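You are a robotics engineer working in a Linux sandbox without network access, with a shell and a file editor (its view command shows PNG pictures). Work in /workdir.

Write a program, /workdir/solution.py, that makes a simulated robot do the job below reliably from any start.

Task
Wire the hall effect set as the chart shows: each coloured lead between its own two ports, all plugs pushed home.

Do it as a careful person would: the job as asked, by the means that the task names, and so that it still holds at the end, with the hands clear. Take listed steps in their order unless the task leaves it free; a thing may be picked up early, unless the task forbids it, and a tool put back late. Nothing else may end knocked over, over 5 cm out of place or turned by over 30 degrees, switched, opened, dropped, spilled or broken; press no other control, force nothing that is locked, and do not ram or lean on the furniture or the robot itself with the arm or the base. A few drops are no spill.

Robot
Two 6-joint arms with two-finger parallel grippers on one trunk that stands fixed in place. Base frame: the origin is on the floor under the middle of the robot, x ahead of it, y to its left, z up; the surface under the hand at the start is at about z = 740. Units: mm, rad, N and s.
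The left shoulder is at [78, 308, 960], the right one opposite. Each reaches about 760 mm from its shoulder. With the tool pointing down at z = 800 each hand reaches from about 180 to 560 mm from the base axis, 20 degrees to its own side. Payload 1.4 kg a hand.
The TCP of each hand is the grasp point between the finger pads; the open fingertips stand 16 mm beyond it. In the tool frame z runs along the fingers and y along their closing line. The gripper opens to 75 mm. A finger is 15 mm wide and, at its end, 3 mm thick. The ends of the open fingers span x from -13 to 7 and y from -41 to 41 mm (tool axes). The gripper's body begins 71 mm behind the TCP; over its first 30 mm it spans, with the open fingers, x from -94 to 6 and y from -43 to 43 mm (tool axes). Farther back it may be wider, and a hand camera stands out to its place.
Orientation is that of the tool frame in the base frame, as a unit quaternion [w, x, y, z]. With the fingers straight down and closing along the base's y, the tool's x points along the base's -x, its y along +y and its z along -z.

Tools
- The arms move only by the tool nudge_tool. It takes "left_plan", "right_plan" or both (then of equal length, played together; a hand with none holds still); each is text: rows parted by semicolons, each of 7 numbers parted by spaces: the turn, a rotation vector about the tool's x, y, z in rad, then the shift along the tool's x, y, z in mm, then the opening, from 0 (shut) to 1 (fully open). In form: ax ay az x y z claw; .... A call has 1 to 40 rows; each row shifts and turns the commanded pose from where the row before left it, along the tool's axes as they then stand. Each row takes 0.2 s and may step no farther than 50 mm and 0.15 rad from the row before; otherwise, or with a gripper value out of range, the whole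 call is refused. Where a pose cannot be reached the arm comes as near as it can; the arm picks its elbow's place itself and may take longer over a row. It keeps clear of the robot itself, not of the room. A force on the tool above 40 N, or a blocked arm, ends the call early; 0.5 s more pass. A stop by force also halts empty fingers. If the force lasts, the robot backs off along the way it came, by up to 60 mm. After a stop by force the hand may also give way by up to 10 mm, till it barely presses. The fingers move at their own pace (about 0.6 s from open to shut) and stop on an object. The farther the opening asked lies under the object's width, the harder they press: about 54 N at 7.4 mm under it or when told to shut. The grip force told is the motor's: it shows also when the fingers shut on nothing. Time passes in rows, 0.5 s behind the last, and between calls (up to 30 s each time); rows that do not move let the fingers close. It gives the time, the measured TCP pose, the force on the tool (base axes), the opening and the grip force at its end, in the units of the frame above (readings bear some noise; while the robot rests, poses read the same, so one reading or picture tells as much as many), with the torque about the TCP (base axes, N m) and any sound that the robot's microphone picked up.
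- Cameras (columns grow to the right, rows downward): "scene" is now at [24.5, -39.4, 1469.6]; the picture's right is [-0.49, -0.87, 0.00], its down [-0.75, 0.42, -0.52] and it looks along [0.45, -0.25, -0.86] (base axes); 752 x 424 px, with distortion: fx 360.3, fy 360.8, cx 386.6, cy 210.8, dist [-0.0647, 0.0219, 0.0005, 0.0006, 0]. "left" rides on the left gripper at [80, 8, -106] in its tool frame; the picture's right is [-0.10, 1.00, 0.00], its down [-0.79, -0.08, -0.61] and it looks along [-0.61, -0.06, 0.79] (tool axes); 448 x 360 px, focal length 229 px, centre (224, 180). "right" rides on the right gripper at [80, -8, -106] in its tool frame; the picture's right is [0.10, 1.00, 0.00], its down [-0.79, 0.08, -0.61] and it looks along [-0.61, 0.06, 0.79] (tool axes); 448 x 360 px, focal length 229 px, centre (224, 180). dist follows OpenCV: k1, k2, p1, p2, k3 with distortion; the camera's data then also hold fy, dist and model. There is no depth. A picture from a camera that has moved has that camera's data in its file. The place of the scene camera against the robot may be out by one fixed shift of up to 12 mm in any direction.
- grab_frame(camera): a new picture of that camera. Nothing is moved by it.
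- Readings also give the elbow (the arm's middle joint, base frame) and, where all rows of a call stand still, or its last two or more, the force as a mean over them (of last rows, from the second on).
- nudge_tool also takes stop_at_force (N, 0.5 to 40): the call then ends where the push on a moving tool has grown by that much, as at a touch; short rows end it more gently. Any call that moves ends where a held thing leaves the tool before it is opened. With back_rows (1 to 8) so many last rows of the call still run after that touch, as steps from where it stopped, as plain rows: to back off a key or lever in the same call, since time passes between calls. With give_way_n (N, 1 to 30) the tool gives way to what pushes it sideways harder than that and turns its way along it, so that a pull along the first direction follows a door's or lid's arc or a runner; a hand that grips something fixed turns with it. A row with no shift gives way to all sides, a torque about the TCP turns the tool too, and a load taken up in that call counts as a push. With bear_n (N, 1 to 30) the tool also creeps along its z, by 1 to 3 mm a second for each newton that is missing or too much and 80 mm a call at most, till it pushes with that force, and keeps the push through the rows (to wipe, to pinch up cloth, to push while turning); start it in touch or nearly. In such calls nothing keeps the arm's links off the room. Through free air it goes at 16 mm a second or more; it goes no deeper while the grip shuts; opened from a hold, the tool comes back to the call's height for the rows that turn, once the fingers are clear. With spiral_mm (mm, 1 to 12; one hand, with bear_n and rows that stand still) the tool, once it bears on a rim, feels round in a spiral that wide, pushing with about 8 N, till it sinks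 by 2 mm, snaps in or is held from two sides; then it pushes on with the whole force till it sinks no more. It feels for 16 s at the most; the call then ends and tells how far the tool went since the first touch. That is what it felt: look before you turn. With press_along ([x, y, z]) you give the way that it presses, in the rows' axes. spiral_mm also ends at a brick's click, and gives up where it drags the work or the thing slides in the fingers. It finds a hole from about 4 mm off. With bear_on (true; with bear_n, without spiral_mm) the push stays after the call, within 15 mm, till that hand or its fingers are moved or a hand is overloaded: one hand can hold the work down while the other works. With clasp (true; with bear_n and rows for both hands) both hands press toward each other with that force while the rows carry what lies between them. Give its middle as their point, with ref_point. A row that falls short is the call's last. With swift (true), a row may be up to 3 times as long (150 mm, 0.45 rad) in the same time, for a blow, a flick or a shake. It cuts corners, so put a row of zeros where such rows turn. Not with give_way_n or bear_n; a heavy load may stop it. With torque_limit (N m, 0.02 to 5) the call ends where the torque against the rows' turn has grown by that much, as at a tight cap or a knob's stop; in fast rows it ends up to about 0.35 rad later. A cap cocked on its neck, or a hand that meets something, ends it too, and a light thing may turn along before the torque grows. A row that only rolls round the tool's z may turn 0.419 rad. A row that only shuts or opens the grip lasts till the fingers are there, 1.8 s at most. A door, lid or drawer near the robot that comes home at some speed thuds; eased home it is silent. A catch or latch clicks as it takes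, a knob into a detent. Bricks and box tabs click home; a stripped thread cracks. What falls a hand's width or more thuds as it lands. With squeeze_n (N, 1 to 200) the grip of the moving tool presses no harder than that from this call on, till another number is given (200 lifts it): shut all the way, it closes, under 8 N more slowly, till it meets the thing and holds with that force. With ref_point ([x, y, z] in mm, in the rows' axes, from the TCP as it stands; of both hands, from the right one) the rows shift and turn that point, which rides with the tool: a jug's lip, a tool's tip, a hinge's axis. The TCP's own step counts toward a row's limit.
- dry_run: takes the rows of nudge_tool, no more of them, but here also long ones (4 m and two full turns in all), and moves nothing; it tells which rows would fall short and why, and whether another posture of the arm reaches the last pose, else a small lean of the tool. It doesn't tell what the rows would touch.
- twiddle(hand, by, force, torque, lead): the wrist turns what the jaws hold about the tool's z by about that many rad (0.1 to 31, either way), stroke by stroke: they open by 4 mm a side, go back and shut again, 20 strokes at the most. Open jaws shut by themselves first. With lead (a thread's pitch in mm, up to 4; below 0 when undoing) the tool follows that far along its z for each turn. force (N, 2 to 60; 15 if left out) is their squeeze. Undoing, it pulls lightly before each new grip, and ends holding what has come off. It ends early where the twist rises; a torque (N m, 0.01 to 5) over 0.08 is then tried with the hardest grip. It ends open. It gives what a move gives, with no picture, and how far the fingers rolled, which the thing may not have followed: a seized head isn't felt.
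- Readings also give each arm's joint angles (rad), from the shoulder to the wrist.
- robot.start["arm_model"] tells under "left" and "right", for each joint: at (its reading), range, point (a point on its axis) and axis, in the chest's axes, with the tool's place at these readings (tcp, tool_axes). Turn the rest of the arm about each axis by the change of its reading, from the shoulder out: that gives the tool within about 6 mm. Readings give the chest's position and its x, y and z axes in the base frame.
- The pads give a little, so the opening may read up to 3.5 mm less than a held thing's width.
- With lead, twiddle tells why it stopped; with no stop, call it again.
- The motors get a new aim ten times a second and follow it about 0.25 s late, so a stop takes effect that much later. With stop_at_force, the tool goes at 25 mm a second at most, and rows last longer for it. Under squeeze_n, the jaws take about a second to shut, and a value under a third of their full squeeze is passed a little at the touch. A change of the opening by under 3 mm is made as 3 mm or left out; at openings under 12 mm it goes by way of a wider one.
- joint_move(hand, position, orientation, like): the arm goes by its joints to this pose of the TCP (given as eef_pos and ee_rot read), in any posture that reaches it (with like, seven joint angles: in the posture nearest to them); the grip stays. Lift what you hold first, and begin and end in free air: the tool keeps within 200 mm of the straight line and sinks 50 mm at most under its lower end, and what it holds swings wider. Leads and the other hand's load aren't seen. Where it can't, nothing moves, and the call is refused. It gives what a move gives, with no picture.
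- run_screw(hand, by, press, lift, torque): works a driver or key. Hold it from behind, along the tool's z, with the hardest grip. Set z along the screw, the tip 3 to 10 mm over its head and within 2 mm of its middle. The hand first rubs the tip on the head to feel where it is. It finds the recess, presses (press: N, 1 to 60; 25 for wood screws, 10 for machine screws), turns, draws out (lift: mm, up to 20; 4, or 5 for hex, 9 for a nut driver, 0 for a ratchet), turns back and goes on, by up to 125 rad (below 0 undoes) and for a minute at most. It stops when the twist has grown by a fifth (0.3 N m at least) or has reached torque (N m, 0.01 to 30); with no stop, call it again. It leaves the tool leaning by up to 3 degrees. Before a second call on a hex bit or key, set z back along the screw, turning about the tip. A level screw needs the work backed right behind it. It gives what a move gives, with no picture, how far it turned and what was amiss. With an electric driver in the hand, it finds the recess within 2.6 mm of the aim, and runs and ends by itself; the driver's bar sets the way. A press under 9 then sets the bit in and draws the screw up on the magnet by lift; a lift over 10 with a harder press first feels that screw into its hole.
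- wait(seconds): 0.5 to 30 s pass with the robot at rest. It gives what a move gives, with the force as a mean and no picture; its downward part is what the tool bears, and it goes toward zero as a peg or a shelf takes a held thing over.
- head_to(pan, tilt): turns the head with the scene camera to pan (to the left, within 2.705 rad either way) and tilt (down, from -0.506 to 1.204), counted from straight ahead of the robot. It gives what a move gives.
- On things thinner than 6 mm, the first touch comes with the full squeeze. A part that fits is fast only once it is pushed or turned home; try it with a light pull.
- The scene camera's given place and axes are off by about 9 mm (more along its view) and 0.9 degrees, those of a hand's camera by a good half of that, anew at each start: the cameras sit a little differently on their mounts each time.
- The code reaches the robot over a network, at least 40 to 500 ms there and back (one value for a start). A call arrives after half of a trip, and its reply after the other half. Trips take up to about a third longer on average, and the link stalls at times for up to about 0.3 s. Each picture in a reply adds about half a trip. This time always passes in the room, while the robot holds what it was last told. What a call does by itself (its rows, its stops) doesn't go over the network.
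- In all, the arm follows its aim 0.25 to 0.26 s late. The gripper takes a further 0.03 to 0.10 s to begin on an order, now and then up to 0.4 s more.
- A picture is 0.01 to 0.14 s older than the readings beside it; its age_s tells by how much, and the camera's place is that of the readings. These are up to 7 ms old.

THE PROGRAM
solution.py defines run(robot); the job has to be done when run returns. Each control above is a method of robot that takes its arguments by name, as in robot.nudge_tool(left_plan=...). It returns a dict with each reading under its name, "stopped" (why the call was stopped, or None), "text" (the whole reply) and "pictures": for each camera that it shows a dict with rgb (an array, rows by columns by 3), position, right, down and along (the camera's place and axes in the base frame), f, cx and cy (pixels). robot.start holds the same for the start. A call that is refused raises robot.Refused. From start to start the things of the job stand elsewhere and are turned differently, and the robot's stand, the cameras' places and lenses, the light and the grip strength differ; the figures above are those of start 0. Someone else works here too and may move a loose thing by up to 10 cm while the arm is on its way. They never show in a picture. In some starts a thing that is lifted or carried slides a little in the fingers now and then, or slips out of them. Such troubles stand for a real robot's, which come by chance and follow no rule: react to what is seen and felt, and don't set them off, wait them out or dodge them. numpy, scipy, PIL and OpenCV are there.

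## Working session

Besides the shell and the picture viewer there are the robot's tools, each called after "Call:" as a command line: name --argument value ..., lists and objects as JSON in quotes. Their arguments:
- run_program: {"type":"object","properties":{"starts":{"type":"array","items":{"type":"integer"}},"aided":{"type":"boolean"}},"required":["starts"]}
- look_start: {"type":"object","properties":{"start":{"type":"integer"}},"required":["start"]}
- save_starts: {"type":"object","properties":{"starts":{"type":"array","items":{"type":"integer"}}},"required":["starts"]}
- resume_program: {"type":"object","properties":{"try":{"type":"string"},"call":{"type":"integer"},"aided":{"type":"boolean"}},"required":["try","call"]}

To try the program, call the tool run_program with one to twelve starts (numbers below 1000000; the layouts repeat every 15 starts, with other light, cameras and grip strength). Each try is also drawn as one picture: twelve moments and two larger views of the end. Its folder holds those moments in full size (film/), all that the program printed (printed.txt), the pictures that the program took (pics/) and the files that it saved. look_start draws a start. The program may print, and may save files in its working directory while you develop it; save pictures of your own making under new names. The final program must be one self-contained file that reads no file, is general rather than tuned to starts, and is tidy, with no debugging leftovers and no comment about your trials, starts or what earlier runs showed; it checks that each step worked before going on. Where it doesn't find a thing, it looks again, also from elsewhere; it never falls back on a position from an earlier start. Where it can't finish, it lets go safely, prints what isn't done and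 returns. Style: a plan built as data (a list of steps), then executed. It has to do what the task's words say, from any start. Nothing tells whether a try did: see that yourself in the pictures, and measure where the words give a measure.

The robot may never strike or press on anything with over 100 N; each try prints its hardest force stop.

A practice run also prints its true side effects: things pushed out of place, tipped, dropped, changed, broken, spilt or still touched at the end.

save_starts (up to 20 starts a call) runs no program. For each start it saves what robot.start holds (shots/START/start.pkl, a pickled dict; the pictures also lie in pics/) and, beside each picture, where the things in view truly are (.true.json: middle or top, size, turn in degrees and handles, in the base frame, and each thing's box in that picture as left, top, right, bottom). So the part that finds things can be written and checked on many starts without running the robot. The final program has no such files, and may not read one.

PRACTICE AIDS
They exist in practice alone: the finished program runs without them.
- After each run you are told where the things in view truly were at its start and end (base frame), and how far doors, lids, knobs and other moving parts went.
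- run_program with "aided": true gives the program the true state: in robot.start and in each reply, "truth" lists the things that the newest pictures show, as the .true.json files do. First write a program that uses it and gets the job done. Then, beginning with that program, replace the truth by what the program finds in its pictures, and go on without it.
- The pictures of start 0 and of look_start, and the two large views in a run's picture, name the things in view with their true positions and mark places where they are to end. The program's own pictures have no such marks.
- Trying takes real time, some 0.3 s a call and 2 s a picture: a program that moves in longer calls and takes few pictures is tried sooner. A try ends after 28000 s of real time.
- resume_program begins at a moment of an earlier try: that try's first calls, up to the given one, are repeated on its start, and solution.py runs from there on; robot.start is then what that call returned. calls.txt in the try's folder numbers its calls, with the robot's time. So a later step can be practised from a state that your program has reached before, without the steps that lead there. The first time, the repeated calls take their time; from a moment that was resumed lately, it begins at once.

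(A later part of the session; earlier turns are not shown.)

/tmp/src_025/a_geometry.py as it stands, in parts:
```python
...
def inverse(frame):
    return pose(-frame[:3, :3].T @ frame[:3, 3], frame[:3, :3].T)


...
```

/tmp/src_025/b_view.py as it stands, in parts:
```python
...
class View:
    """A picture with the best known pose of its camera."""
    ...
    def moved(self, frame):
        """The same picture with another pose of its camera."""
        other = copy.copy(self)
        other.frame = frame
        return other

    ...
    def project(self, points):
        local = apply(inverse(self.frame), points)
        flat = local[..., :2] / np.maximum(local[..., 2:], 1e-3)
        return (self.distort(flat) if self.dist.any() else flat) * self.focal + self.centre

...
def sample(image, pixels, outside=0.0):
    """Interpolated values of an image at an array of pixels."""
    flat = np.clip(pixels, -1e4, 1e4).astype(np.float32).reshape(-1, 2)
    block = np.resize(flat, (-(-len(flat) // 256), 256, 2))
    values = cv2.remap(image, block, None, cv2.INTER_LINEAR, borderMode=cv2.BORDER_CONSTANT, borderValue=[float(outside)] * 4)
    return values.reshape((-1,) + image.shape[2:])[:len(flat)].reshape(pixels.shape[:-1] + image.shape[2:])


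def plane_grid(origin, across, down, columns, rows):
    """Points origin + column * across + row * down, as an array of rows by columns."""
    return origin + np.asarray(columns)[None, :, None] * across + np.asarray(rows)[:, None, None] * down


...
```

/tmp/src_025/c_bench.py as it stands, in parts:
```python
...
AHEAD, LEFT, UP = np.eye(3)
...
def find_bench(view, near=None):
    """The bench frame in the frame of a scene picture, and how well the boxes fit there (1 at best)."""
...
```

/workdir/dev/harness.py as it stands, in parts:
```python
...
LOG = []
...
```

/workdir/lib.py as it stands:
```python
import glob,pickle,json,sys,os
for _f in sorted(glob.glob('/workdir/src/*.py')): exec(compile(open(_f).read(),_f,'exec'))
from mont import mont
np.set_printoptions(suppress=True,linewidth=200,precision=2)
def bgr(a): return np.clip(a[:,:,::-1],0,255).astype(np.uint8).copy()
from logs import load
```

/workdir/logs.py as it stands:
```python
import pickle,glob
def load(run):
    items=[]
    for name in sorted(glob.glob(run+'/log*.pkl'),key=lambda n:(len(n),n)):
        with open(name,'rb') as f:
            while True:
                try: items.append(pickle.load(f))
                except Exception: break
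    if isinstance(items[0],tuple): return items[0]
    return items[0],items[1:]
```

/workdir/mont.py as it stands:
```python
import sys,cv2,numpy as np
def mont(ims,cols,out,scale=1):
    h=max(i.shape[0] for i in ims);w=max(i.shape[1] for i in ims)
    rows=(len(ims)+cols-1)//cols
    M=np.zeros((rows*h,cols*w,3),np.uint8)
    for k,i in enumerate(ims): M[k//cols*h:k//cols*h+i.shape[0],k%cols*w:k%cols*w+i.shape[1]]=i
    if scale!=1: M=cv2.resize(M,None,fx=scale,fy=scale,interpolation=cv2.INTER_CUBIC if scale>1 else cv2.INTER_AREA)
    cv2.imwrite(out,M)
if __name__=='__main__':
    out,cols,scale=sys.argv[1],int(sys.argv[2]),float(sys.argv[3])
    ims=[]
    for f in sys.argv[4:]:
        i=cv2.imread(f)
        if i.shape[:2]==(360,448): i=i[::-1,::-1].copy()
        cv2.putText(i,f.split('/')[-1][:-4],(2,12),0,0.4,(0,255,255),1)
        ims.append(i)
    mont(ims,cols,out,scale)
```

```bash
cd /workdir && sed -n 290,530p src/g_job.py; cat src/h_run.py; cat dev/harness.py dev/m1.py
```

```text
                return [up]
        return []

    def lift_out(self, path):
        """Lifts the held lead until it hangs free, then lays it down along a path."""
        self.bring(*self.rising(), *raising_path(self.arm, self.arm.tool), path[0], speed=170, rest=4)
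        self.arm.move(*path[1:], speed=150, rest=0)
        self.freed.add(self.grip.piece.colour)

    def draw_out(self, grip):
        """Lifts the held cord until its plug hangs free, and lets it down so that the plug comes to lie ahead of the hand."""
        arm, cord = self.arm, grip.piece
        hanging = [shifted(arm.tool, UP * (cord.lead + 15)), shifted(grip.tool(cord.lead + 35), heading(cord.yaw) * (cord.trail + 10))]
        hanging = [pose(tethered(tool[:3, 3], cord, self.anchors(cord.colour)), tool[:3, :3]) for tool in hanging]
        hanging = [tool for tool in hanging if arm.solve(tool) is not None and hand_is_clear(tool, 0, self.filled)]
        self.bring(*(hanging or [grip.tool(CARRY_HEIGHT)]), speed=150, rest=3)
        self.bring(grip.tool(10), speed=110)
        self.release(grip)

    def set_down(self, grip):
        """Lays what the hand holds on the table."""
        self.bring(*self.rising(), grip.tool(CARRY_HEIGHT - 15), grip.tool(14), speed=170)
        self.touch_table(grip)
        self.release(grip)

    def release(self, grip):
        self.arm.grip(grip.opening)
        self.arm.move(grip.tool(35), speed=120, rest=0)
        self.laid.append(grip.piece.plug())

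    def insert(self, port):
        """Brings the held plug's pin to a port, feels for the hole and pushes the plug home; lays it down anew if that fails."""
        arm, taken, misses, bias = self.arm, self.held, [], np.zeros(2)
        reach = roll_for(arm, taken, port)
        if reach:
            self.approach(port, reach[0])
        for number in range(TRIES_FOR_PORT):
            reach = reach and self.look_at_plug(taken, 0.41 * (number > 1)) and roll_for(arm, self.held, port)
            if not reach:
                break
            roll, as_taken = reach[0], (arm.tool[:3, :3] @ (apply(self.held, PIN) - apply(taken, PIN)))[1:]
            shift = likeliest_shift([(0.0, 1.0), (as_taken, 0.4 / (1 + np.sum(as_taken ** 2) / 16))], misses)
            self.bring(*(aimed(self.held, port, roll, depth, shift + bias + [0, over]) for depth, over in PIN_WAY), speed=70)
            arm.move(aimed(self.held, port, roll, 3, shift + bias), speed=45, rest=0)
            touched = self.pin_in(port)[1:]
            bias += 0.7 * np.clip(shift - touched, -5, 5) * (np.abs(shift - touched) > 1.2)
            if self.sinks_in(port, roll):
                self.standing[port] = (self.grip, roll)
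                if self.seat(port, (3,)):
                    return
                self.approach(port, roll)
            else:
                misses.append(touched)
                arm.relax()
                self.bring(shifted(arm.tool, -AHEAD * 18), aimed(self.held, port, roll, -27), speed=90)
        self.set_down(next(self.settings_down(self.grip, port), self.grip))
        raise Trouble(f"the plug did not go into port {PORT_NAMES[port]} as it was held")

    def regrip(self, port, gap):
        """Takes hold of the plug that stands in a port, gap mm short of home; gives the hand's roll."""
        self.park()
        self.grip, roll = self.standing[port]
        arm, self.held = self.arm, self.grip.held() @ pose(UP * 3)
        around = aimed(self.held, port, roll, PIN_DEPTH - gap)
        arm.opening = 23.0
        arm.move(shifted(around, [-30, 0, 90]), shifted(around, turn([roll, 0, 0]) @ [-8, 0, 32]))
        arm.move(around, speed=70)
        arm.grip(0)
        if arm.width < Plug.widths[0]:
            del self.standing[port]
            self.let_go(roll)
            raise Trouble(f"no plug stands in port {PORT_NAMES[port]}")
        arm.sounds.clear()
        return roll

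    def reseat(self, port):
        """Grips anew a plug that stands in a port short of home, and pushes it home, or takes it out and inserts it again."""
        self.inspected = set()
        self.regrip(port, 5.0)
        if not self.seat(port, PULLING_FORCES):
            self.insert(port)

    def press_again(self, port, gap):
        """Grips anew a plug that has snapped in, and pushes it the rest of the way."""
        self.standing[port] = self.filled.pop(port)
        roll = self.regrip(port, gap + 1.5)
        self.push_home(port, roll)
        self.filled[port] = self.standing.pop(port)
        self.let_go(roll)

    def approach(self, port, roll):
        before = aimed(self.held, port, roll, -27)
        self.bring(*self.rising(), shifted(before, [-18, 0, 45]), before, speed=190)

    def look_at_plug(self, taken, least_fit):
        """Looks at the sockets and at how the plug now sits in the fingers; false if that is unclear or they have lost its sleeve."""
        view, hidden = self.arm.look(self.open_ports(), empty=False)
        ground = np.median(view.rgb[table_mask(view, hidden)], axis=0)
        seen, fit = fit_held_plug(view.moved(self.arm.mount), ground, self.grip.piece.colour, taken)
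        self.held = seen if fit > 0.26 else taken
        return self.arm.width > Plug.widths[0] and max(fit, 0) >= least_fit

    def pin_in(self, port):
        """Where the tip of the held plug's pin is, from the mouth of a port."""
        return apply(self.arm.tool @ self.held, PIN) - PORTS[port]

    def shove(self, port, roll, force, wiggle=None):
        """Pushes the held plug toward a port (below 0: pulls it), perhaps wiggling it; gives how deep its pin then is."""
        leans = [(0, 0), *(wiggle * heading(angle)[:2] for angle in np.arange(9) * math.pi / 4), (0, 0)] if wiggle else [(0, 0)]
        (depth, *shift), way = self.pin_in(port), np.sign(force)
        try:
            self.arm.press([aimed(self.held, port, roll, depth + 3 * way, shift, (pitch - SAG * force, yaw)) for pitch, yaw in leans],
                           AHEAD * way, abs(force), apply(self.held, PIN))
        except Trouble:
            force = 3 * way
        return self.pin_in(port)[0] - GIVE * force

    def sinks_in(self, port, roll):
        """Whether the pin meets something and then gives way to a push, as it does in the hole and not on the box's front."""
        self.arm.sounds.clear()
        first = self.shove(port, roll, 3)
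        if first > 11:
            return False
        depth = self.shove(port, roll, 11)
        if 0.4 < depth - first < 2.5 and depth < 8:
            depth = self.shove(port, roll, 13, WIDE_WIGGLE)
        return depth - first > 2.5 or depth > 8 or self.arm.has_heard("snap")

    def seat(self, port, pulls):
        """Pushes a plug home (true) or, if it does not snap in, pulls it out again (false); lets go of one that does neither."""
        _, roll = self.standing[port]
        home = self.push_home(port, roll)
        if not home and self.pull_out(port, roll, pulls):
            del self.standing[port]
            return False
        if home:
            self.filled[port] = self.standing.pop(port)
        self.let_go(roll)
        if not home:
            raise Trouble(f"the plug stands in port {PORT_NAMES[port]} short of home")
        return True

    def push_home(self, port, roll):
        """Pushes harder and harder until the plug snaps in, and then once more; gives whether it did."""
        for force in SEATING_FORCES:
            self.shove(port, roll, force, WIGGLE)
            if self.arm.has_heard("snap"):
                self.shove(port, roll, min(force + 3, 22))
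                return True
        return False

    def pull_out(self, port, roll, forces):
        """Pulls harder and harder until the hand comes away; gives whether it did so with the plug."""
        self.arm.relax()
        start = self.pin_in(port)[0]
        for force in forces:
            if self.shove(port, roll, -force, WIGGLE) < start - 12:
                self.arm.relax()
                return self.is_holding()
        return False

    def let_go(self, roll):
        self.held = None
        self.arm.relax()
        self.arm.grip(23.0)
        self.arm.move(shifted(self.arm.tool, turn([roll, 0, 0]) @ [-14, 0, 32]), speed=100, rest=0)

    def recover(self):
        """Puts what a hand still holds back where it lay, where no cord was taut, and opens the fingers."""
        if self.is_holding() and all(grip is not self.grip for grip, _ in self.standing.values()):
            self.mishaps.append(self.grip.piece)
            with contextlib.suppress(Trouble):
                self.set_down(self.grip)
        if self.grip and self.arm.opening == 0:
            self.arm.grip(22.0)

    # the steps of the plan

    def choose_order(self):
        """Orders the leads: those whose plugs lie nearest to the boxes, and would be covered by the others, come first."""
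        for view, _ in itertools.islice(self.scene_views(), 1):
            survey = Survey(view)
            self.order.sort(key=lambda colour: -min([plug.position[0] for plug in survey.plugs(colour)[:2]], default=-500))

    def wire(self, rank):
        """Works on a lead until both its plugs are home."""
        colour = self.order[rank]
        for _ in range(TRIES_FOR_LEAD):
            if not self.open_ports(colour):
                return
            try:
                for action, argument in self.next_actions(colour):
                    action(argument)
            except Trouble as trouble:
                print(f"{colour} lead: {trouble}")
                self.recover()

    def gaps(self, ports):
        """How far the plugs in neighbouring ports stand out beyond the deepest of them, for those that are seen clearly."""
        arm = self.arms[int(PORTS[ports[0], 1] < 0)]
        seen = {port: [] for port in ports if port in self.filled}
        self.park()
        way_in = [-60, 0, 40]
        for beyond in (72, 52, 62, 90):
            tool = looking_along(arm, arm.outward * (np.abs(PORTS[ports, 1]).max() + beyond))
            if any(len(gaps) < 2 for gaps in seen.values()) and arm.can_move(shifted(tool, way_in), tool):
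                arm.opening = 15.0
                arm.move(shifted(tool, way_in), tool)
                (view, _), way_in = arm.look([]), UP * 0
                outs = {port: out for port in seen if (out := standing_out(view, port)) is not None}
                deepest = [out for out in outs.values() if out < min(outs.values()) + 0.8]
                for port, out in outs.items():
                    seen[port].append(out - min(np.mean(deepest), 3.0))
        return {port: np.median(gaps) for port, gaps in seen.items() if gaps}

    def inspect(self, ports):
        """Looks whether the plugs in neighbouring ports are fully home, and pushes those in doubt once more."""
        if self.inspected.issuperset(ports):
            return
        gaps = self.gaps(ports)
        doubtful = [port for port in ports if port in self.filled and gaps.get(port, math.inf) > DOUBTFUL_GAP]
        for port in doubtful:
            self.press_again(port, gaps.get(port, 2.0))
        for port, gap in (self.gaps(ports) if doubtful else gaps).items():
            if gap > OPEN_GAP:
                print(f"The plug in port {PORT_NAMES[port]} stands {gap:.1f} mm short of home.")
                self.standing[port] = self.filled.pop(port)
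        self.inspected.update(ports)

    def report(self):
        if self.chart is None:
            print("Not done: no lead is wired.")
        for colour in COLOURS if self.chart else []:
            for port in self.open_ports(colour):
                print(f"Not done: the {colour} lead is not plugged into port {PORT_NAMES[port]}.")


def perform(job, step, *arguments):
    """Carries out a step of the plan, a second time if it fails; gives whether it worked."""
    for _ in range(2):
        try:
            step(*arguments)
            return True
        except (Trouble, job.robot.Refused) as trouble:
            print(f"{step.__name__}: {trouble}")
            with contextlib.suppress(Trouble, job.robot.Refused):
                job.recover()
    return False


def run(robot):
    job = Job(robot)
    preparing = [(job.find_set,), *((job.calibrate, arm) for arm in job.arms), (job.choose_order,)]
    wiring = [(job.wire, rank) for rank in range(len(COLOURS))]
    checking = [(job.inspect, [first, first + 1, first + 2]) for first in range(0, len(PORTS), 3)]
    for step in preparing + (wiring + checking) * PASSES:
        if not perform(job, *step) and step in preparing:
            break
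    perform(job, job.park)
    job.report()

import pickle, time, sys
np.set_printoptions(suppress=True, linewidth=200, precision=2)
LOG = []
FILES = [open('log.pkl', 'wb')]
def flush(keep=0):
    while len(LOG) > keep:
        if FILES[-1].tell() > 25e6: FILES[-1].close(); FILES.append(open(f'log{len(FILES)}.pkl', 'wb'))
        pickle.dump(LOG.pop(0), FILES[-1])
    FILES[-1].flush()
HOME = {}
def watch(spy):
    job = JOBS[-1] if JOBS else None
    if not (job and job.bench is not None and spy.truth): return
    for t in spy.truth:
        if not t['name'].endswith(' plug'): continue
        p = apply(inverse(job.bench), t['centre'])
        for port, (grip, _) in job.filled.items():
            colour = grip.piece.colour
            if t['name'].startswith(colour) and abs(p[1] - PORTS[port, 1]) < 22 and abs(p[2] - 35) < 12 and p[0] > -50:
                if HOME.get(port) != t['centre'][0]:
                    if port in HOME or t['centre'][0] % 50 != 43: print(f'    MOVED #{spy.calls} {colour} {PORT_NAMES[port]} {HOME.get(port)} -> {t["centre"]}')
                    HOME[port] = t['centre'][0]
JOBS = []
_init = Job.__init__
def init(self, robot): _init(self, robot); JOBS.append(self)
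Job.__init__ = init
def note(kind, **kw): flush(6); LOG.append(dict(kind=kind, **kw))
class Spy:
    def __init__(self, robot):
        self.robot, self.start, self.Refused = robot, robot.start, robot.Refused; self.time = 0; self.calls = 0; self.job = None; self.truth = robot.start.get('truth'); pickle.dump(robot.start, FILES[0])
    def __getattr__(self, name):
        def call(**kw):
            r = getattr(self.robot, name)(**kw); self.calls += 1
            self.time = r.get('time', self.time); self.truth = r.get('truth', self.truth)
            if name == 'grab_frame': self.pic = r['pictures'][kw['camera']]; note('pic', cam=kw['camera'], pic=self.pic, truth=r.get('truth'), call=self.calls, time=self.time)
            else: note('call', name=name, kw=kw, call=self.calls, time=self.time, reply={k: v for k, v in r.items() if k != 'pictures'})
            watch(self)
            for line in r.get('text', '').splitlines():
                if line.startswith('heard') and 'snap' not in line: print('   ', self.calls, line)
            if r.get('stopped') and 'blocked' not in r['stopped']: print('   ', self.calls, r['stopped'][:100])
            return r
        return call
_look = Arm.look
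def look(self, *a, **k):
    before = self.tool; e0 = self.calibration.errors.copy(); d0 = self.calibration.doubt.copy()
    v, h = _look(self, *a, **k)
    LOG[-1].update(q=self.q.copy(), c=self.command.copy(), width=self.width, frame=v.frame, tool=self.tool, before=before, mount=self.mount, bench=self.bench, bench0=self.calibration.bench, sockets=self.sockets, errors=self.calibration.errors.copy(), e0=e0, d0=d0, args=(a, k))
    return v, h
Arm.look = look
_follow = Arm.follow
def follow(self, path, rest=1):
    q0, c0, j0, lag = self.q.copy(), self.command.copy(), self.joints, {w: l.copy() for w, l in self.lag.items()}
    _follow(self, path, rest)
    note('move', side=self.side, q0=q0, c0=c0, j0=j0, lag=lag, path=np.array(path), q=self.q.copy(), c=self.command.copy(), joints=self.joints, rest=rest, time=self.reply['time'],
         err=difference(self.chain.forward(self.joints), self.chain.forward(path[-1])))
Arm.follow = follow
def save(robot): flush()
def truth_of(job):
    a = job.arm; T = [t for t in (job.robot.truth or []) if t['name'] == job.grip.piece.colour + ' plug']
    if not T: return None
    tcp = a.chain.forward(a.q)[:3, 3]; t = min(T, key=lambda t: np.linalg.norm(np.array(t['centre']) - tcp))
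    return t['centre'], t['yaw'], t.get('tilt')
def traced(name):
    f = getattr(Job, name)
    def g(self, *a, **k):
        d = a[0]
        if isinstance(d, Grip): d = f'{d.arm.side} {d.piece} tilt {d.tilt} back {d.backward} cost {d.cost:.1f}' + f' lead {d.piece.lead:.0f} plug {d.piece.plug().position[:2].round()}' * bool(d.piece.lead)
        elif isinstance(d, list): d = d[0][:3, 3]
        print(f'[{self.robot.time:.0f} #{self.robot.calls}] {name} {d}'); note('step', name=name, arg=str(d), call=self.robot.calls, time=self.robot.time)
        r = f(self, *a, **k)
        if name == 'pick' and (self.grip.risk > 2 or self.grip.piece.lead): print(f'    held risk {self.grip.risk:.1f} width {self.arm.width}')
        return r
    setattr(Job, name, g)
for _n in ('pick', 'lift_out', 'set_down', 'draw_out', 'insert', 'reseat', 'press_again'): traced(_n)
FIT = []
_fit = fit_held_plug
def fit_held_plug(view, ground, colour, held):
    r = _fit(view, ground, colour, held); FIT[:] = r; return r
_measure = Job.look_at_plug
def look_at_plug(self, taken, least):
    r = _measure(self, taken, least); d = inverse(taken) @ FIT[0]
    for l in LOG[-1:]:
        if l['kind'] == 'pic': l.update(held0=taken.copy(), held=self.held.copy(), colour=self.grip.piece.colour, true=truth_of(self), fit=FIT[1])
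    LOOK[:] = [f'#{self.robot.calls} fit {FIT[1]:.2f} pitch {math.degrees(math.asin(d[2, 0])):.0f} pin {(apply(d, PIN) - PIN).round(1)} sock {len(self.arm.sockets)}']
    if not (r and roll_for(self.arm, self.held, 5 if self.arm.outward > 0 else 6)): print('    look', *LOOK, truth_of(self) or '', self.arm.width)
    return r
Job.look_at_plug = look_at_plug
SEQ, LOOK = [], []
_shove = Job.shove
def shove(self, port, roll, force, wiggle=None):
    d = _shove(self, port, roll, force, wiggle)
    SEQ.append(f"{force}{'W' if wiggle == WIDE_WIGGLE else ''}:{d:.1f}" + '!' * bool(self.arm.has_heard('snap')) + (f"({(truth_of(self)[0][0] - 18) % 50 - 25:.0f})" if truth_of(self) else ''))
    return d
Job.shove = shove
_sinks = Job.sinks_in
def sinks_in(self, port, roll):
    t0, tr0 = apply(self.arm.tool @ self.held, PIN) - PORTS[port], truth_of(self); SEQ.clear()
    r = _sinks(self, port, roll)
    note('push', port=port, side=self.arm.side, roll=roll, touch=t0, true0=tr0, seq=list(SEQ), ok=r, true1=truth_of(self), colour=self.grip.piece.colour, held=self.held.copy(), call=self.robot.calls)
    print('    try', PORT_NAMES[port], *LOOK, 'roll', abs(roll), 'touch', t0.round(1), tr0 or '', *SEQ, 'IN' if r else 'miss'); SEQ.clear()
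    return r
Job.sinks_in = sinks_in
_home = Job.push_home
def push_home(self, port, roll):
    r = _home(self, port, roll); print('    home', *SEQ, *['UNSEATED'] * (not r)); note('home', seq=list(SEQ), port=port, colour=self.grip.piece.colour); SEQ.clear()
    return r
Job.push_home = push_home
_pull = Job.pull_out
def pull_out(self, port, roll, forces):
    r = _pull(self, port, roll, forces); print('    pull', *SEQ, 'OUT' if r else 'STAYS', truth_of(self) or ''); SEQ.clear()
    return r
Job.pull_out = pull_out
_report = Job.report
def report(self):
    _report(self); self.robot.job = self
    for v, _ in itertools.islice(self.scene_views(), 1): pass
Job.report = report
_gaps = Job.gaps
def gaps(self, ports):
    r = _gaps(self, ports); print(f'    gaps #{self.robot.calls}', *[f'{PORT_NAMES[p]} {r[p]:.2f}' if p in r else f'{PORT_NAMES[p]} ?' for p in ports]); return r
Job.gaps = gaps
import traceback
_run = run
def run(robot):
    robot = Spy(robot)
    try:
        _run(robot)
        end = f'FILLED {len(robot.job.filled)} time {robot.time:.0f} calls {robot.calls}'
    except Exception as e:
        print(traceback.format_exc()); end = 'CRASH ' + repr(e)[:150]
    finally: save(robot)
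    print(' ' * 2600)
    print(end)
```

```bash
cd /workdir && sed -n 1,75p runs/025_start40/printed.txt | cut -c1-230; cat sc2.py; cat hp.py
```

```text
[56 #47] pick left blue plug at -65, 325, turned -17 tilt 0.5 back False cost 0.7
[71 #54] lift_out [-67.31  37.45 465.  ]
[83 #57] insert 7
    try 4 #59 fit 0.55 pitch 0 pin [-1.6 -0.4  0.4] sock 7 roll 0.55 touch [-1.4 -5.   2.2] ([477.0, -183.0, 777.0], -91.0, 89) 3:-1.5(-16) 11:-0.4(-16) 13W:-2.3(-16) miss
    try 4 #68 fit 0.55 pitch 0 pin [-0.2 -1.1 -0.2] sock 6 roll 0.55 touch [1.2 0.5 0.9] ([479.0, -177.0, 776.0], -89.0, 89) 3:3.5(-12) 11:10.4(-6) IN
    home 14:14.8!(0) 17:17.6!(0)
[122 #81] pick right blue plug at -177, 86, turned 35 tilt 0.5 back False cost 1.0
[136 #88] insert 10
    try LO #91 fit 0.52 pitch -0 pin [ 0.1 -0.2 -1.8] sock 3 roll 0.0 touch [ 3.4 -0.3  0. ] ([475.0, -355.0, 777.0], -90.0, 90) 3:4.8(-16) 11:10.6(-9) IN
    home 14:16.9(-3) 17:20.3!(0) 20:20.1!(0)
[166 #108] pick right black plug at -69, 14, turned 1 tilt 0.5 back False cost 1.0
[180 #115] lift_out [-82.4  173.33 465.  ]
[191 #118] insert 6
    try 3 #120 fit 0.50 pitch -1 pin [ 0.8 -0.2 -0.5] sock 3 roll 0.0 touch [2.5 0.2 0.7] ([478.0, -133.0, 776.0], -90.0, 90) 3:4.8(-12) 11:10.0(-6) IN
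    home 14:12.1(-4) 17:16.2!(0) 20:15.7!(0)
[219 #135] pick left black plug at -124, 164, turned 33 tilt 0.5 back False cost 1.4
[232 #142] insert 2
    try OUT- #145 fit 0.44 pitch -1 pin [ 0.7 -0.6 -0.8] sock 5 roll 0.0 touch [ 1.5 -0.2  0.5] ([480.0, 89.0, 776.0], -89.0, 90) 3:1.5(-12) 11:6.9(-6) IN
    home 14:13.0!(0) 17:12.9!(0)
[257 #159] pick left red plug at -75, 286, turned 2 tilt 0.5 back False cost 0.9
[270 #166] lift_out [-73.08 322.68 465.  ]
[281 #169] insert 1
    try OUT+ #171 fit 0.52 pitch 0 pin [-0.8 -0.1  0.3] sock 3 roll 0.0 touch [1.4 0.3 1.6] ([480.0, 135.0, 776.0], -89.0, 89) 3:1.9(-13) 11:7.5(-6) IN
    home 14:13.6!(0) 17:13.3!(0)
[304 #184] pick right red plug at -195, 372, turned 74 tilt 0.6 back False cost 1.3
[321 #191] insert 4
    try 1 #194 fit 0.58 pitch 2 pin [-1.  -0.1  0.4] sock 1 roll 0.0 touch [3.7 0.8 1.1] ([478.0, -42.0, 777.0], 91.0, 89) 3:5.9(-12) 11:12.0(-6) IN
    home 14:13.4(-4) 17:17.9!(0) 20:17.8!(0)
[351 #210] pick right green plug at -88, -333, turned 9 tilt 0.5 back False cost 1.0
[364 #217] lift_out [-84.98 265.7  465.  ]
[379 #221] insert 3
    try SHIELD #223 fit 0.63 pitch -0 pin [-0.7 -0.2  0.2] sock 2 roll 0.0 touch [2.6 0.2 1. ]  3:3.0 11:5.1 13W:10.5 IN
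    home 14:11.0 17:11.1 20:11.8 22:12.4 24:12.2 UNSEATED
    pull -3:13.4 STAYS 
green lead: the plug stands in port SHIELD short of home
[426 #244] reseat 3
    home 14:8.7 17:8.3 20:9.2 22:9.2 24:8.9 UNSEATED
    pull -7:8.2 -9:7.7 -12:-69.5 OUT 
[474 #263] insert 3
    try SHIELD #266 fit 0.59 pitch -0 pin [ 0.8 -0.2  1.6] sock 2 roll 0.0 touch [-2.1 -1.7 -2.6]  3:-2.3 11:-2.1 miss
    try SHIELD #273 fit 0.60 pitch -0 pin [ 0.8 -0.2  1.6] sock 2 roll 0.0 touch [-0.4 -0.   0.4]  3:0.9 11:6.9 IN
    home 14:8.3 17:8.5 20:8.9 22:9.4 24:9.8 UNSEATED
    pull -3:10.7 STAYS 
green lead: the plug stands in port SHIELD short of home
[527 #292] reseat 3
    home 14:8.7 17:9.0 20:9.0 22:8.9 24:9.3 UNSEATED
    pull -7:8.1 -9:7.6 -12:-72.5 OUT 
[575 #311] insert 3
    try SHIELD #314 fit 0.59 pitch -0 pin [ 1.4 -0.2  2.8] sock 2 roll 0.0 touch [-0.7  0.4 -0.3]  3:1.2 11:3.5 13W:8.9 IN
    home 14:9.3 17:9.1 20:9.6 22:10.5 24:10.1 UNSEATED
    pull -3:11.7 STAYS 
green lead: the plug stands in port SHIELD short of home
[622 #335] reseat 3
    home 14:9.1 17:9.2 20:8.6 22:9.3 24:9.1 UNSEATED
    pull -7:8.3 -9:7.5 -12:-68.2 OUT 
[670 #354] insert 3
    try SHIELD #357 fit 0.60 pitch 0 pin [-0.  -0.2  0.2] sock 2 roll 0.0 touch [-2.8  0.8 -2.6]  3:-3.0 11:-2.7 miss
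    try SHIELD #364 fit 0.60 pitch 0 pin [ 0.7 -0.2 -0.1] sock 2 roll 0.0 touch [0.8 0.3 1.6]  3:1.3 11:7.3 IN
    home 14:7.9 17:8.4 20:9.1 22:9.3 24:9.8 UNSEATED
    pull -3:10.9 STAYS 
green lead: the plug stands in port SHIELD short of home
[724 #383] reseat 3
    home 14:10.8 17:10.3 20:10.8 22:10.7 24:10.3 UNSEATED
    pull -7:9.8 -9:9.4 -12:-72.5 OUT 
[772 #402] insert 3
    try SHIELD #405 fit 0.63 pitch 3 pin [-0.9 -0.2  1.8] sock 2 roll 0.0 touch [-1.3 -0.7 -0.5]  3:-1.7 11:-1.0 13W:9.4 IN
    home 14:9.8 17:10.3 20:9.7 22:10.5 24:9.9 UNSEATED
    pull -3:10.9 STAYS 
green lead: the plug stands in port SHIELD short of home
[821 #426] reseat 3
    home 14:10.3 17:10.5 20:10.5 22:10.0 24:10.3 UNSEATED
    pull -7:9.4 -9:8.6 -12:-75.3 OUT 
[869 #445] insert 3
    try SHIELD #448 fit 0.60 pitch 1 pin [-0.1 -0.2  0.4] sock 2 roll 0.0 touch [-1.3  0.9 -0.6]  3:-1.4 11:-0.4 13W:9.2 IN
    home 14:10.0 17:10.3 20:10.3 22:10.1 24:10.6 UNSEATED
# sc2.py run:call ... : last scene picture before a call, warped on the plane of the ports (z=35), with a mm grid
from lib import *
ims=[];cache={}
for a in sys.argv[1:]:
    run,call=a.split(':'); run='runs/'+run.replace('_','_start')
    if run not in cache: cache={run:load(run)}
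    st,LOG=cache[run]
    l=[l for l in LOG if l['kind']=='pic' and l['cam']=='scene' and l['call']<=int(call)][-1]
    v=View(l['pic']); bench,fit=find_bench(v); v=v.moved(inverse(bench)@v.frame)
    g=plane_grid(np.array([30.,350,35]),-LEFT,-AHEAD,np.arange(0,700,.5),np.arange(0,170,.5))
    im=bgr(np.clip(sample(v.rgb,v.project(g))/255,0,1)**.7*255)
    for x in (0,-20,-40,-60): im[(30-x)*2,::8]=(255,0,255)
    cv2.putText(im,f"{a} {l['call']}",(2,12),0,.5,(0,255,255),1); ims.append(im)
mont(ims,1,'v/a.png')
# hp.py run:call ... : whole hand pictures (upright) at or after a call
from lib import *
ims=[];cache={}
for a in sys.argv[1:]:
    run,call=a.split(':'); run='runs/'+run.replace('_','_start')
    if run not in cache: cache={run:load(run)}
    st,LOG=cache[run]
    l=next(l for l in LOG if l['kind']=='pic' and l['call']>=int(call))
    im=np.clip(np.asarray(l['pic']['rgb'],np.float32)/255,0,1)**0.6*255
    im=bgr(im)
    if l['cam']!='scene': im=im[::-1,::-1].copy()
    im=cv2.resize(im,None,fx=1.5,fy=1.5,interpolation=cv2.INTER_CUBIC)
    cv2.putText(im,f"{a} {l['call']}",(2,12),0,.5,(0,255,255),1); ims.append(im)
mont(ims,2,'v/a.png')
```

```bash
cd /workdir && cat tg.py gv.py; cat b.sh br.sh sm.sh; ls dev; ls runs | tail -20; df -h . | tail -1; nproc
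```

```text
from lib import *
PLUG_OUTLINE=[  # (along, aside) points, outward normal, weight
 ([(x,5.5) for x in (-12,-9,-6,-3)],(0,1),0.5),([(x,5.5) for x in (0,3,6,9)],(0,1),0.5),
 ([(-15,4.4),(-15,4.9)],(-1,0),1.0),([(-15,0.8),(-15,2.4)],(-1,0),0.5),([(15,3),(15,4.3)],(1,0),0.5),
 ([(-18,3.75),(-20,3.5),(-22,3.25)],(0,1),0.3),([(-25,2.5)],(-1,0),0.3)]
def plug_in_port(view,port,show=False):
    side=unit(np.cross(view.frame[:3,3]-PORTS[port],AHEAD)); toward=np.cross(AHEAD,side)
    outs,asides=np.arange(-6,15,0.2),np.arange(-9,9,0.3)
    middles=plane_grid(PORTS[port]-AHEAD*SLEEVE_END,-AHEAD,side,outs,asides)
    fits=0
    for (points,normal,weight),way in itertools.product(PLUG_OUTLINE,(-1,1)):
        axes=np.array([AHEAD,side*way])
        P=np.array(points,float); 
        step=0
        for p in P:
            rise=toward*math.sqrt(max(5.5**2-p[1]**2,0))*(abs(p[0])==15 and p[1]<4.35)
            a,b=(sample(view.rgb,view.project(middles+(p+np.array(normal)*d)@axes+rise)) for d in(-0.7,0.7))
            step=step+(a-b)/(a+b+40).mean(axis=-1,keepdims=True)/len(P)
        size=np.linalg.norm(step,axis=-1)
        fits=fits+weight*size/(size+0.25)
    fits=fits/2/sum(w for _,_,w in PLUG_OUTLINE)
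    r,c=np.unravel_index(fits.argmax(),fits.shape)
    far=np.abs(outs-outs[c])>1.6
    return outs[c]+0.2*peak_offset(fits,r,c)[1],asides[r],fits.max(),fits.max()-fits[:,far].max()
if __name__=='__main__':
  for a in sys.argv[1:]:
    st,LOG=load('runs/'+a.replace('_','_start'))
    for l in LOG:
        if l['kind']=='pic' and 'frame' in l:
            v=View(l['pic'],l['frame']); eye=v.frame[:3,3]
            if abs(v.frame[1,2])<0.5 or eye[0]<-50: continue
            s=f"{l['call']:4d} "
            for p in range(12):
                d=(PORTS[p,1]-eye[1])*np.sign(v.frame[1,2])
                if 45<d<175: s+=f"{PORT_NAMES[p]:>6s}({d:3.0f}) %5.2f %4.1f f%.2f m%.2f |"%plug_in_port(v,p)
            print(s)
# gv.py RUN [lo hi] : plugs in the along-the-row pictures, warped
from lib import *
st,LOG=load('runs/'+sys.argv[1].replace('_','_start')); lo,hi=(int(sys.argv[2]),int(sys.argv[3])) if len(sys.argv)>2 else (0,9999)
ims=[]
for l in LOG:
    if l['kind']=='pic' and 'frame' in l and lo<=l['call']<=hi:
        v=View(l['pic'],l['frame']); eye=v.frame[:3,3]
        if abs(v.frame[1,2])<0.5: continue
        for p in range(12):
            d=(PORTS[p,1]-eye[1])*np.sign(v.frame[1,2])
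            if 45<d<170:
                side=unit(np.cross(eye-PORTS[p],AHEAD))
                g=plane_grid(PORTS[p],AHEAD,side,np.arange(-52,16,.25),np.arange(-18,18,.25))
                im=bgr(np.clip(sample(v.rgb,v.project(g))/255,0,1)**.7*255)
                cv2.putText(im,f"{l['call']} {PORT_NAMES[p]} {d:.0f}",(2,12),0,.45,(0,255,255),1); ims.append(im)
mont(ims,5,'v/a.png')
#!/bin/bash
cd /workdir; cat src/*.py dev/harness.py dev/$1.py > solution.py; python3 -m py_compile solution.py && echo built
#!/bin/bash
# br.sh STATE EXPERIMENT
cd /workdir; cat src/*.py dev/harness.py states/$1.py dev/resume.py dev/$2.py > solution.py; python3 -m py_compile solution.py && echo built
#!/bin/bash
# summary of runs: troubles only
for r in runs/$1_*; do echo "== $r: picks $(grep -c '] pick' $r/printed.txt) lifts $(grep -c '] lift_out' $r/printed.txt) draws $(grep -c '] draw_out' $r/printed.txt) tries $(grep -c '  try ' $r/printed.txt) in $(grep -c ' IN$' $r/printed.txt)"; grep -v -E '^\[|^    try|^    held|^    home.*[0-9!b] *$|^ *$' $r/printed.txt | cut -c1-170 | tail -${2:-14}; done
c1.py
cal.py
fr.py
g1.py
g2.py
g3.py
harness.py
m1.py
resume.py
util.py
x1.py
x2.py
022_start39
023_start32
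023_start33
023_start34
023_start35
023_start36
023_start38
024_start38
025_start40
025_start41
025_start42
025_start43
025_start44
025_start45
025_start46
025_start47
025_start48
025_start49
025_start50
025_start51
/dev/vda        252G  3.7G   78G   5% /
2
```

```bash
cd /workdir && python3 sc2.py 025_40:160 025_40:185 025_40:211 && cp v/a.png v/b.png && python3 hp.py 025_40:223 025_40:266 025_40:314 025_40:405
```

```text
(no output)
```

View /workdir/v/b.png

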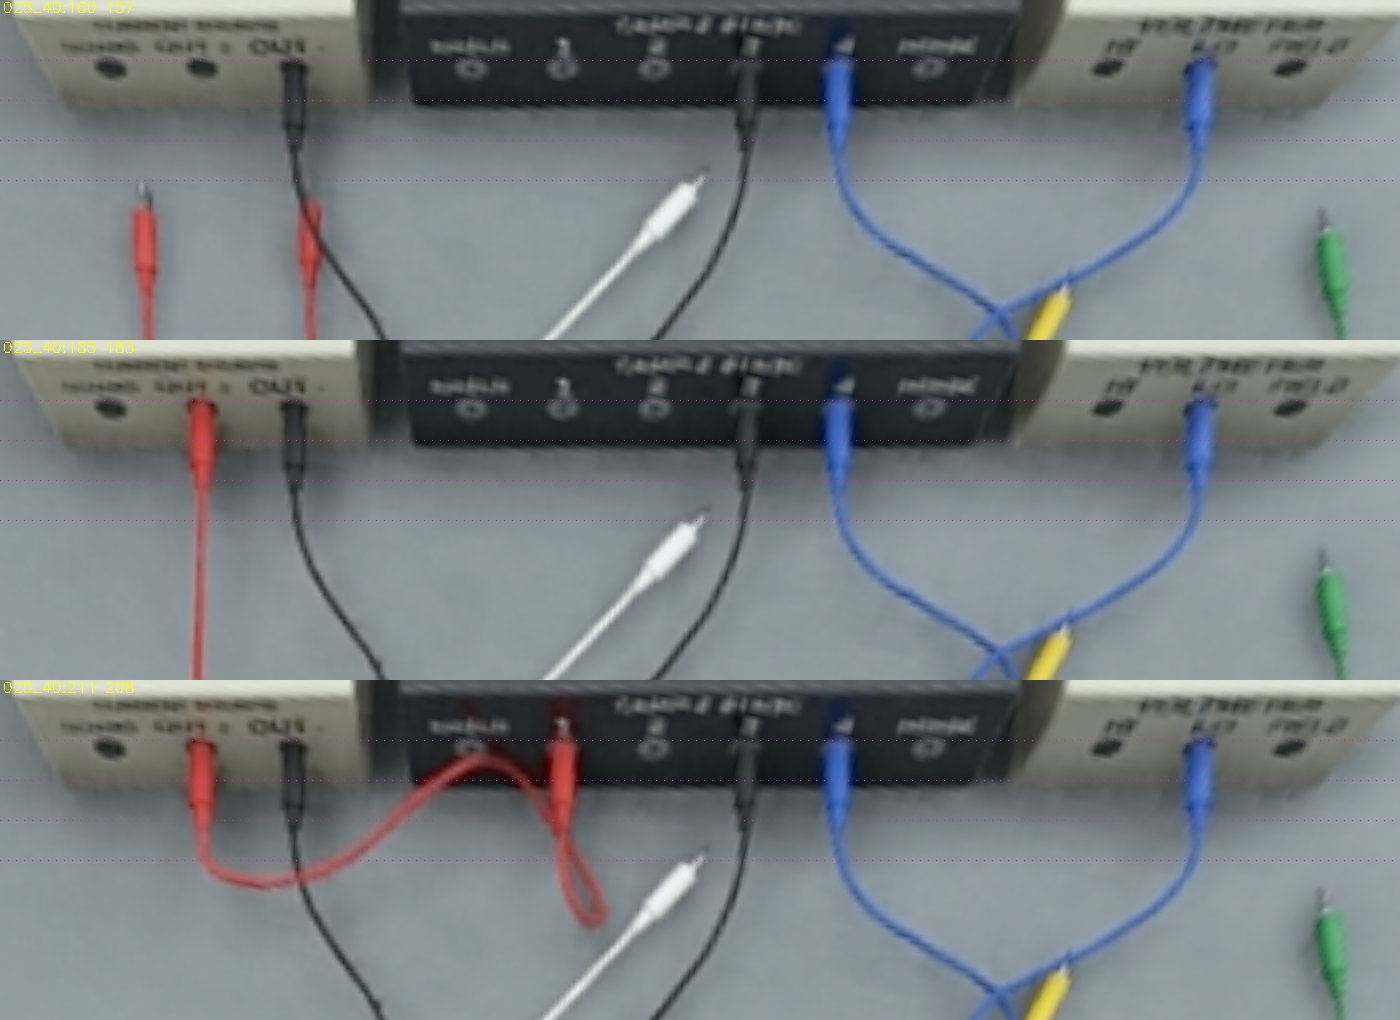

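View /workdir/v/a.png

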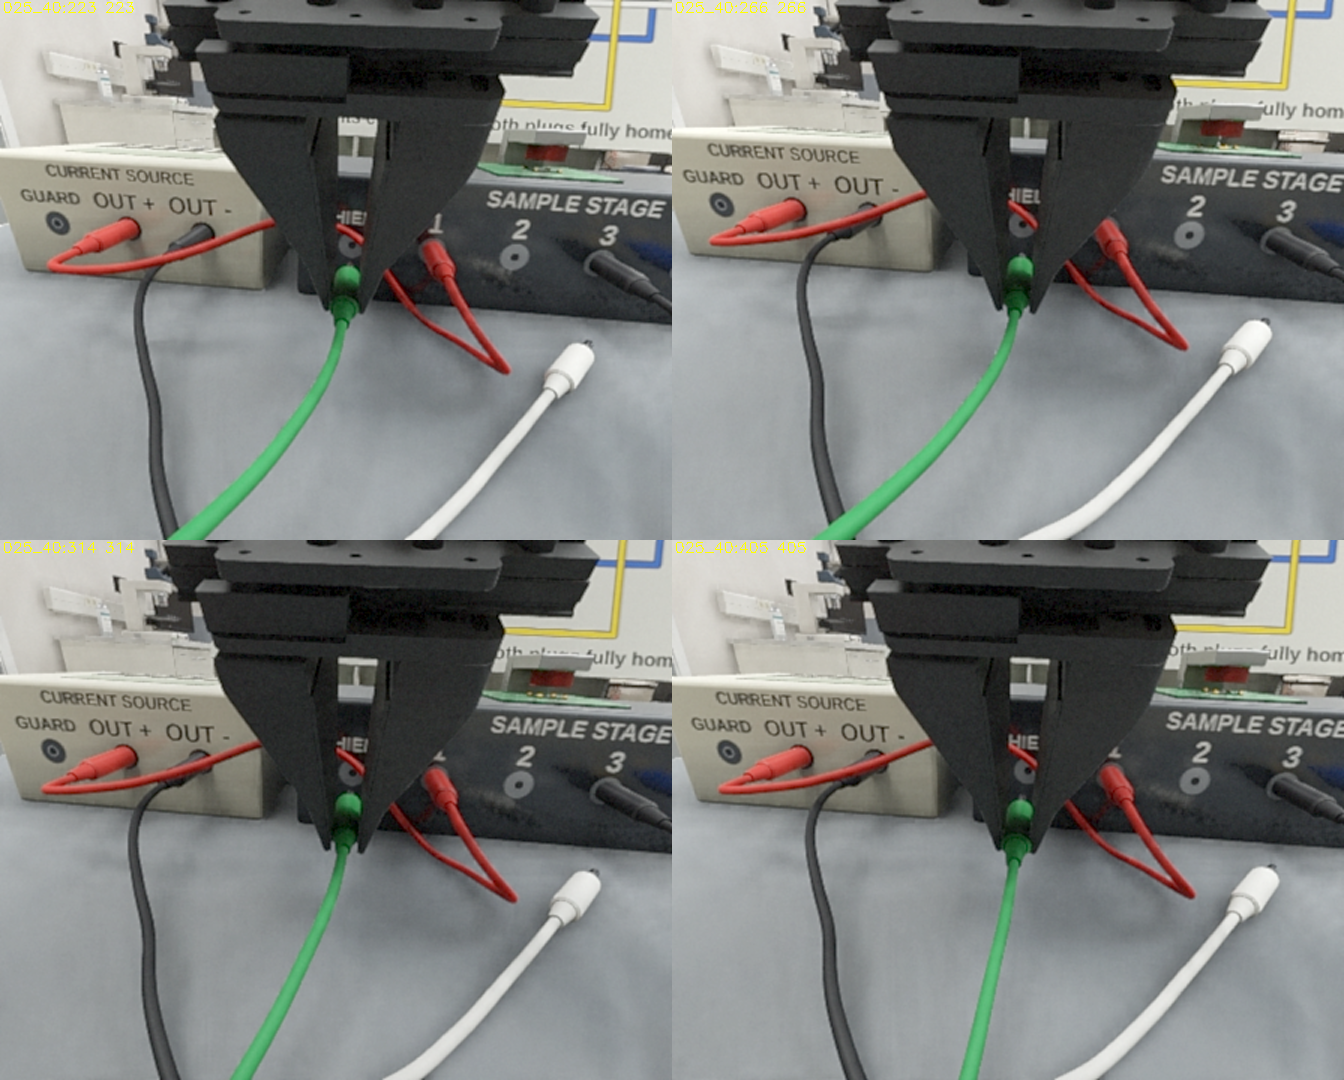

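```bash
cd /workdir && cat lib.py && cat > ends.py <<'EOF'
# ends.py RUNPREFIX : last scene picture of each run, warped
from lib import *
import glob
ims=[]
for pre in sys.argv[1:]:
  for run in sorted(glob.glob('runs/'+pre.replace('_','_start')+'*')):
    try: st,LOG=load(run)
    except Exception as e: print(run,e); continue
    l=[l for l in LOG if l['kind']=='pic' and l['cam']=='scene'][-1]
    v=View(l['pic']); bench,fit=find_bench(v); v=v.moved(inverse(bench)@v.frame)
    g=plane_grid(np.array([30.,360,20]),-LEFT,-AHEAD,np.arange(0,720,1.2),np.arange(0,300,1.2))
    im=bgr(np.clip(sample(v.rgb,v.project(g))/255,0,1)**.7*255)
    cv2.putText(im,run[5:],(2,12),0,.5,(0,255,255),1); ims.append(im)
mont(ims,3,'v/a.png')
EOF
python3 ends.py 023 025
```

```text
import glob,pickle,json,sys,os
for _f in sorted(glob.glob('/workdir/src/*.py')): exec(compile(open(_f).read(),_f,'exec'))
from mont import mont
np.set_printoptions(suppress=True,linewidth=200,precision=2)
def bgr(a): return np.clip(a[:,:,::-1],0,255).astype(np.uint8).copy()
from logs import load
```

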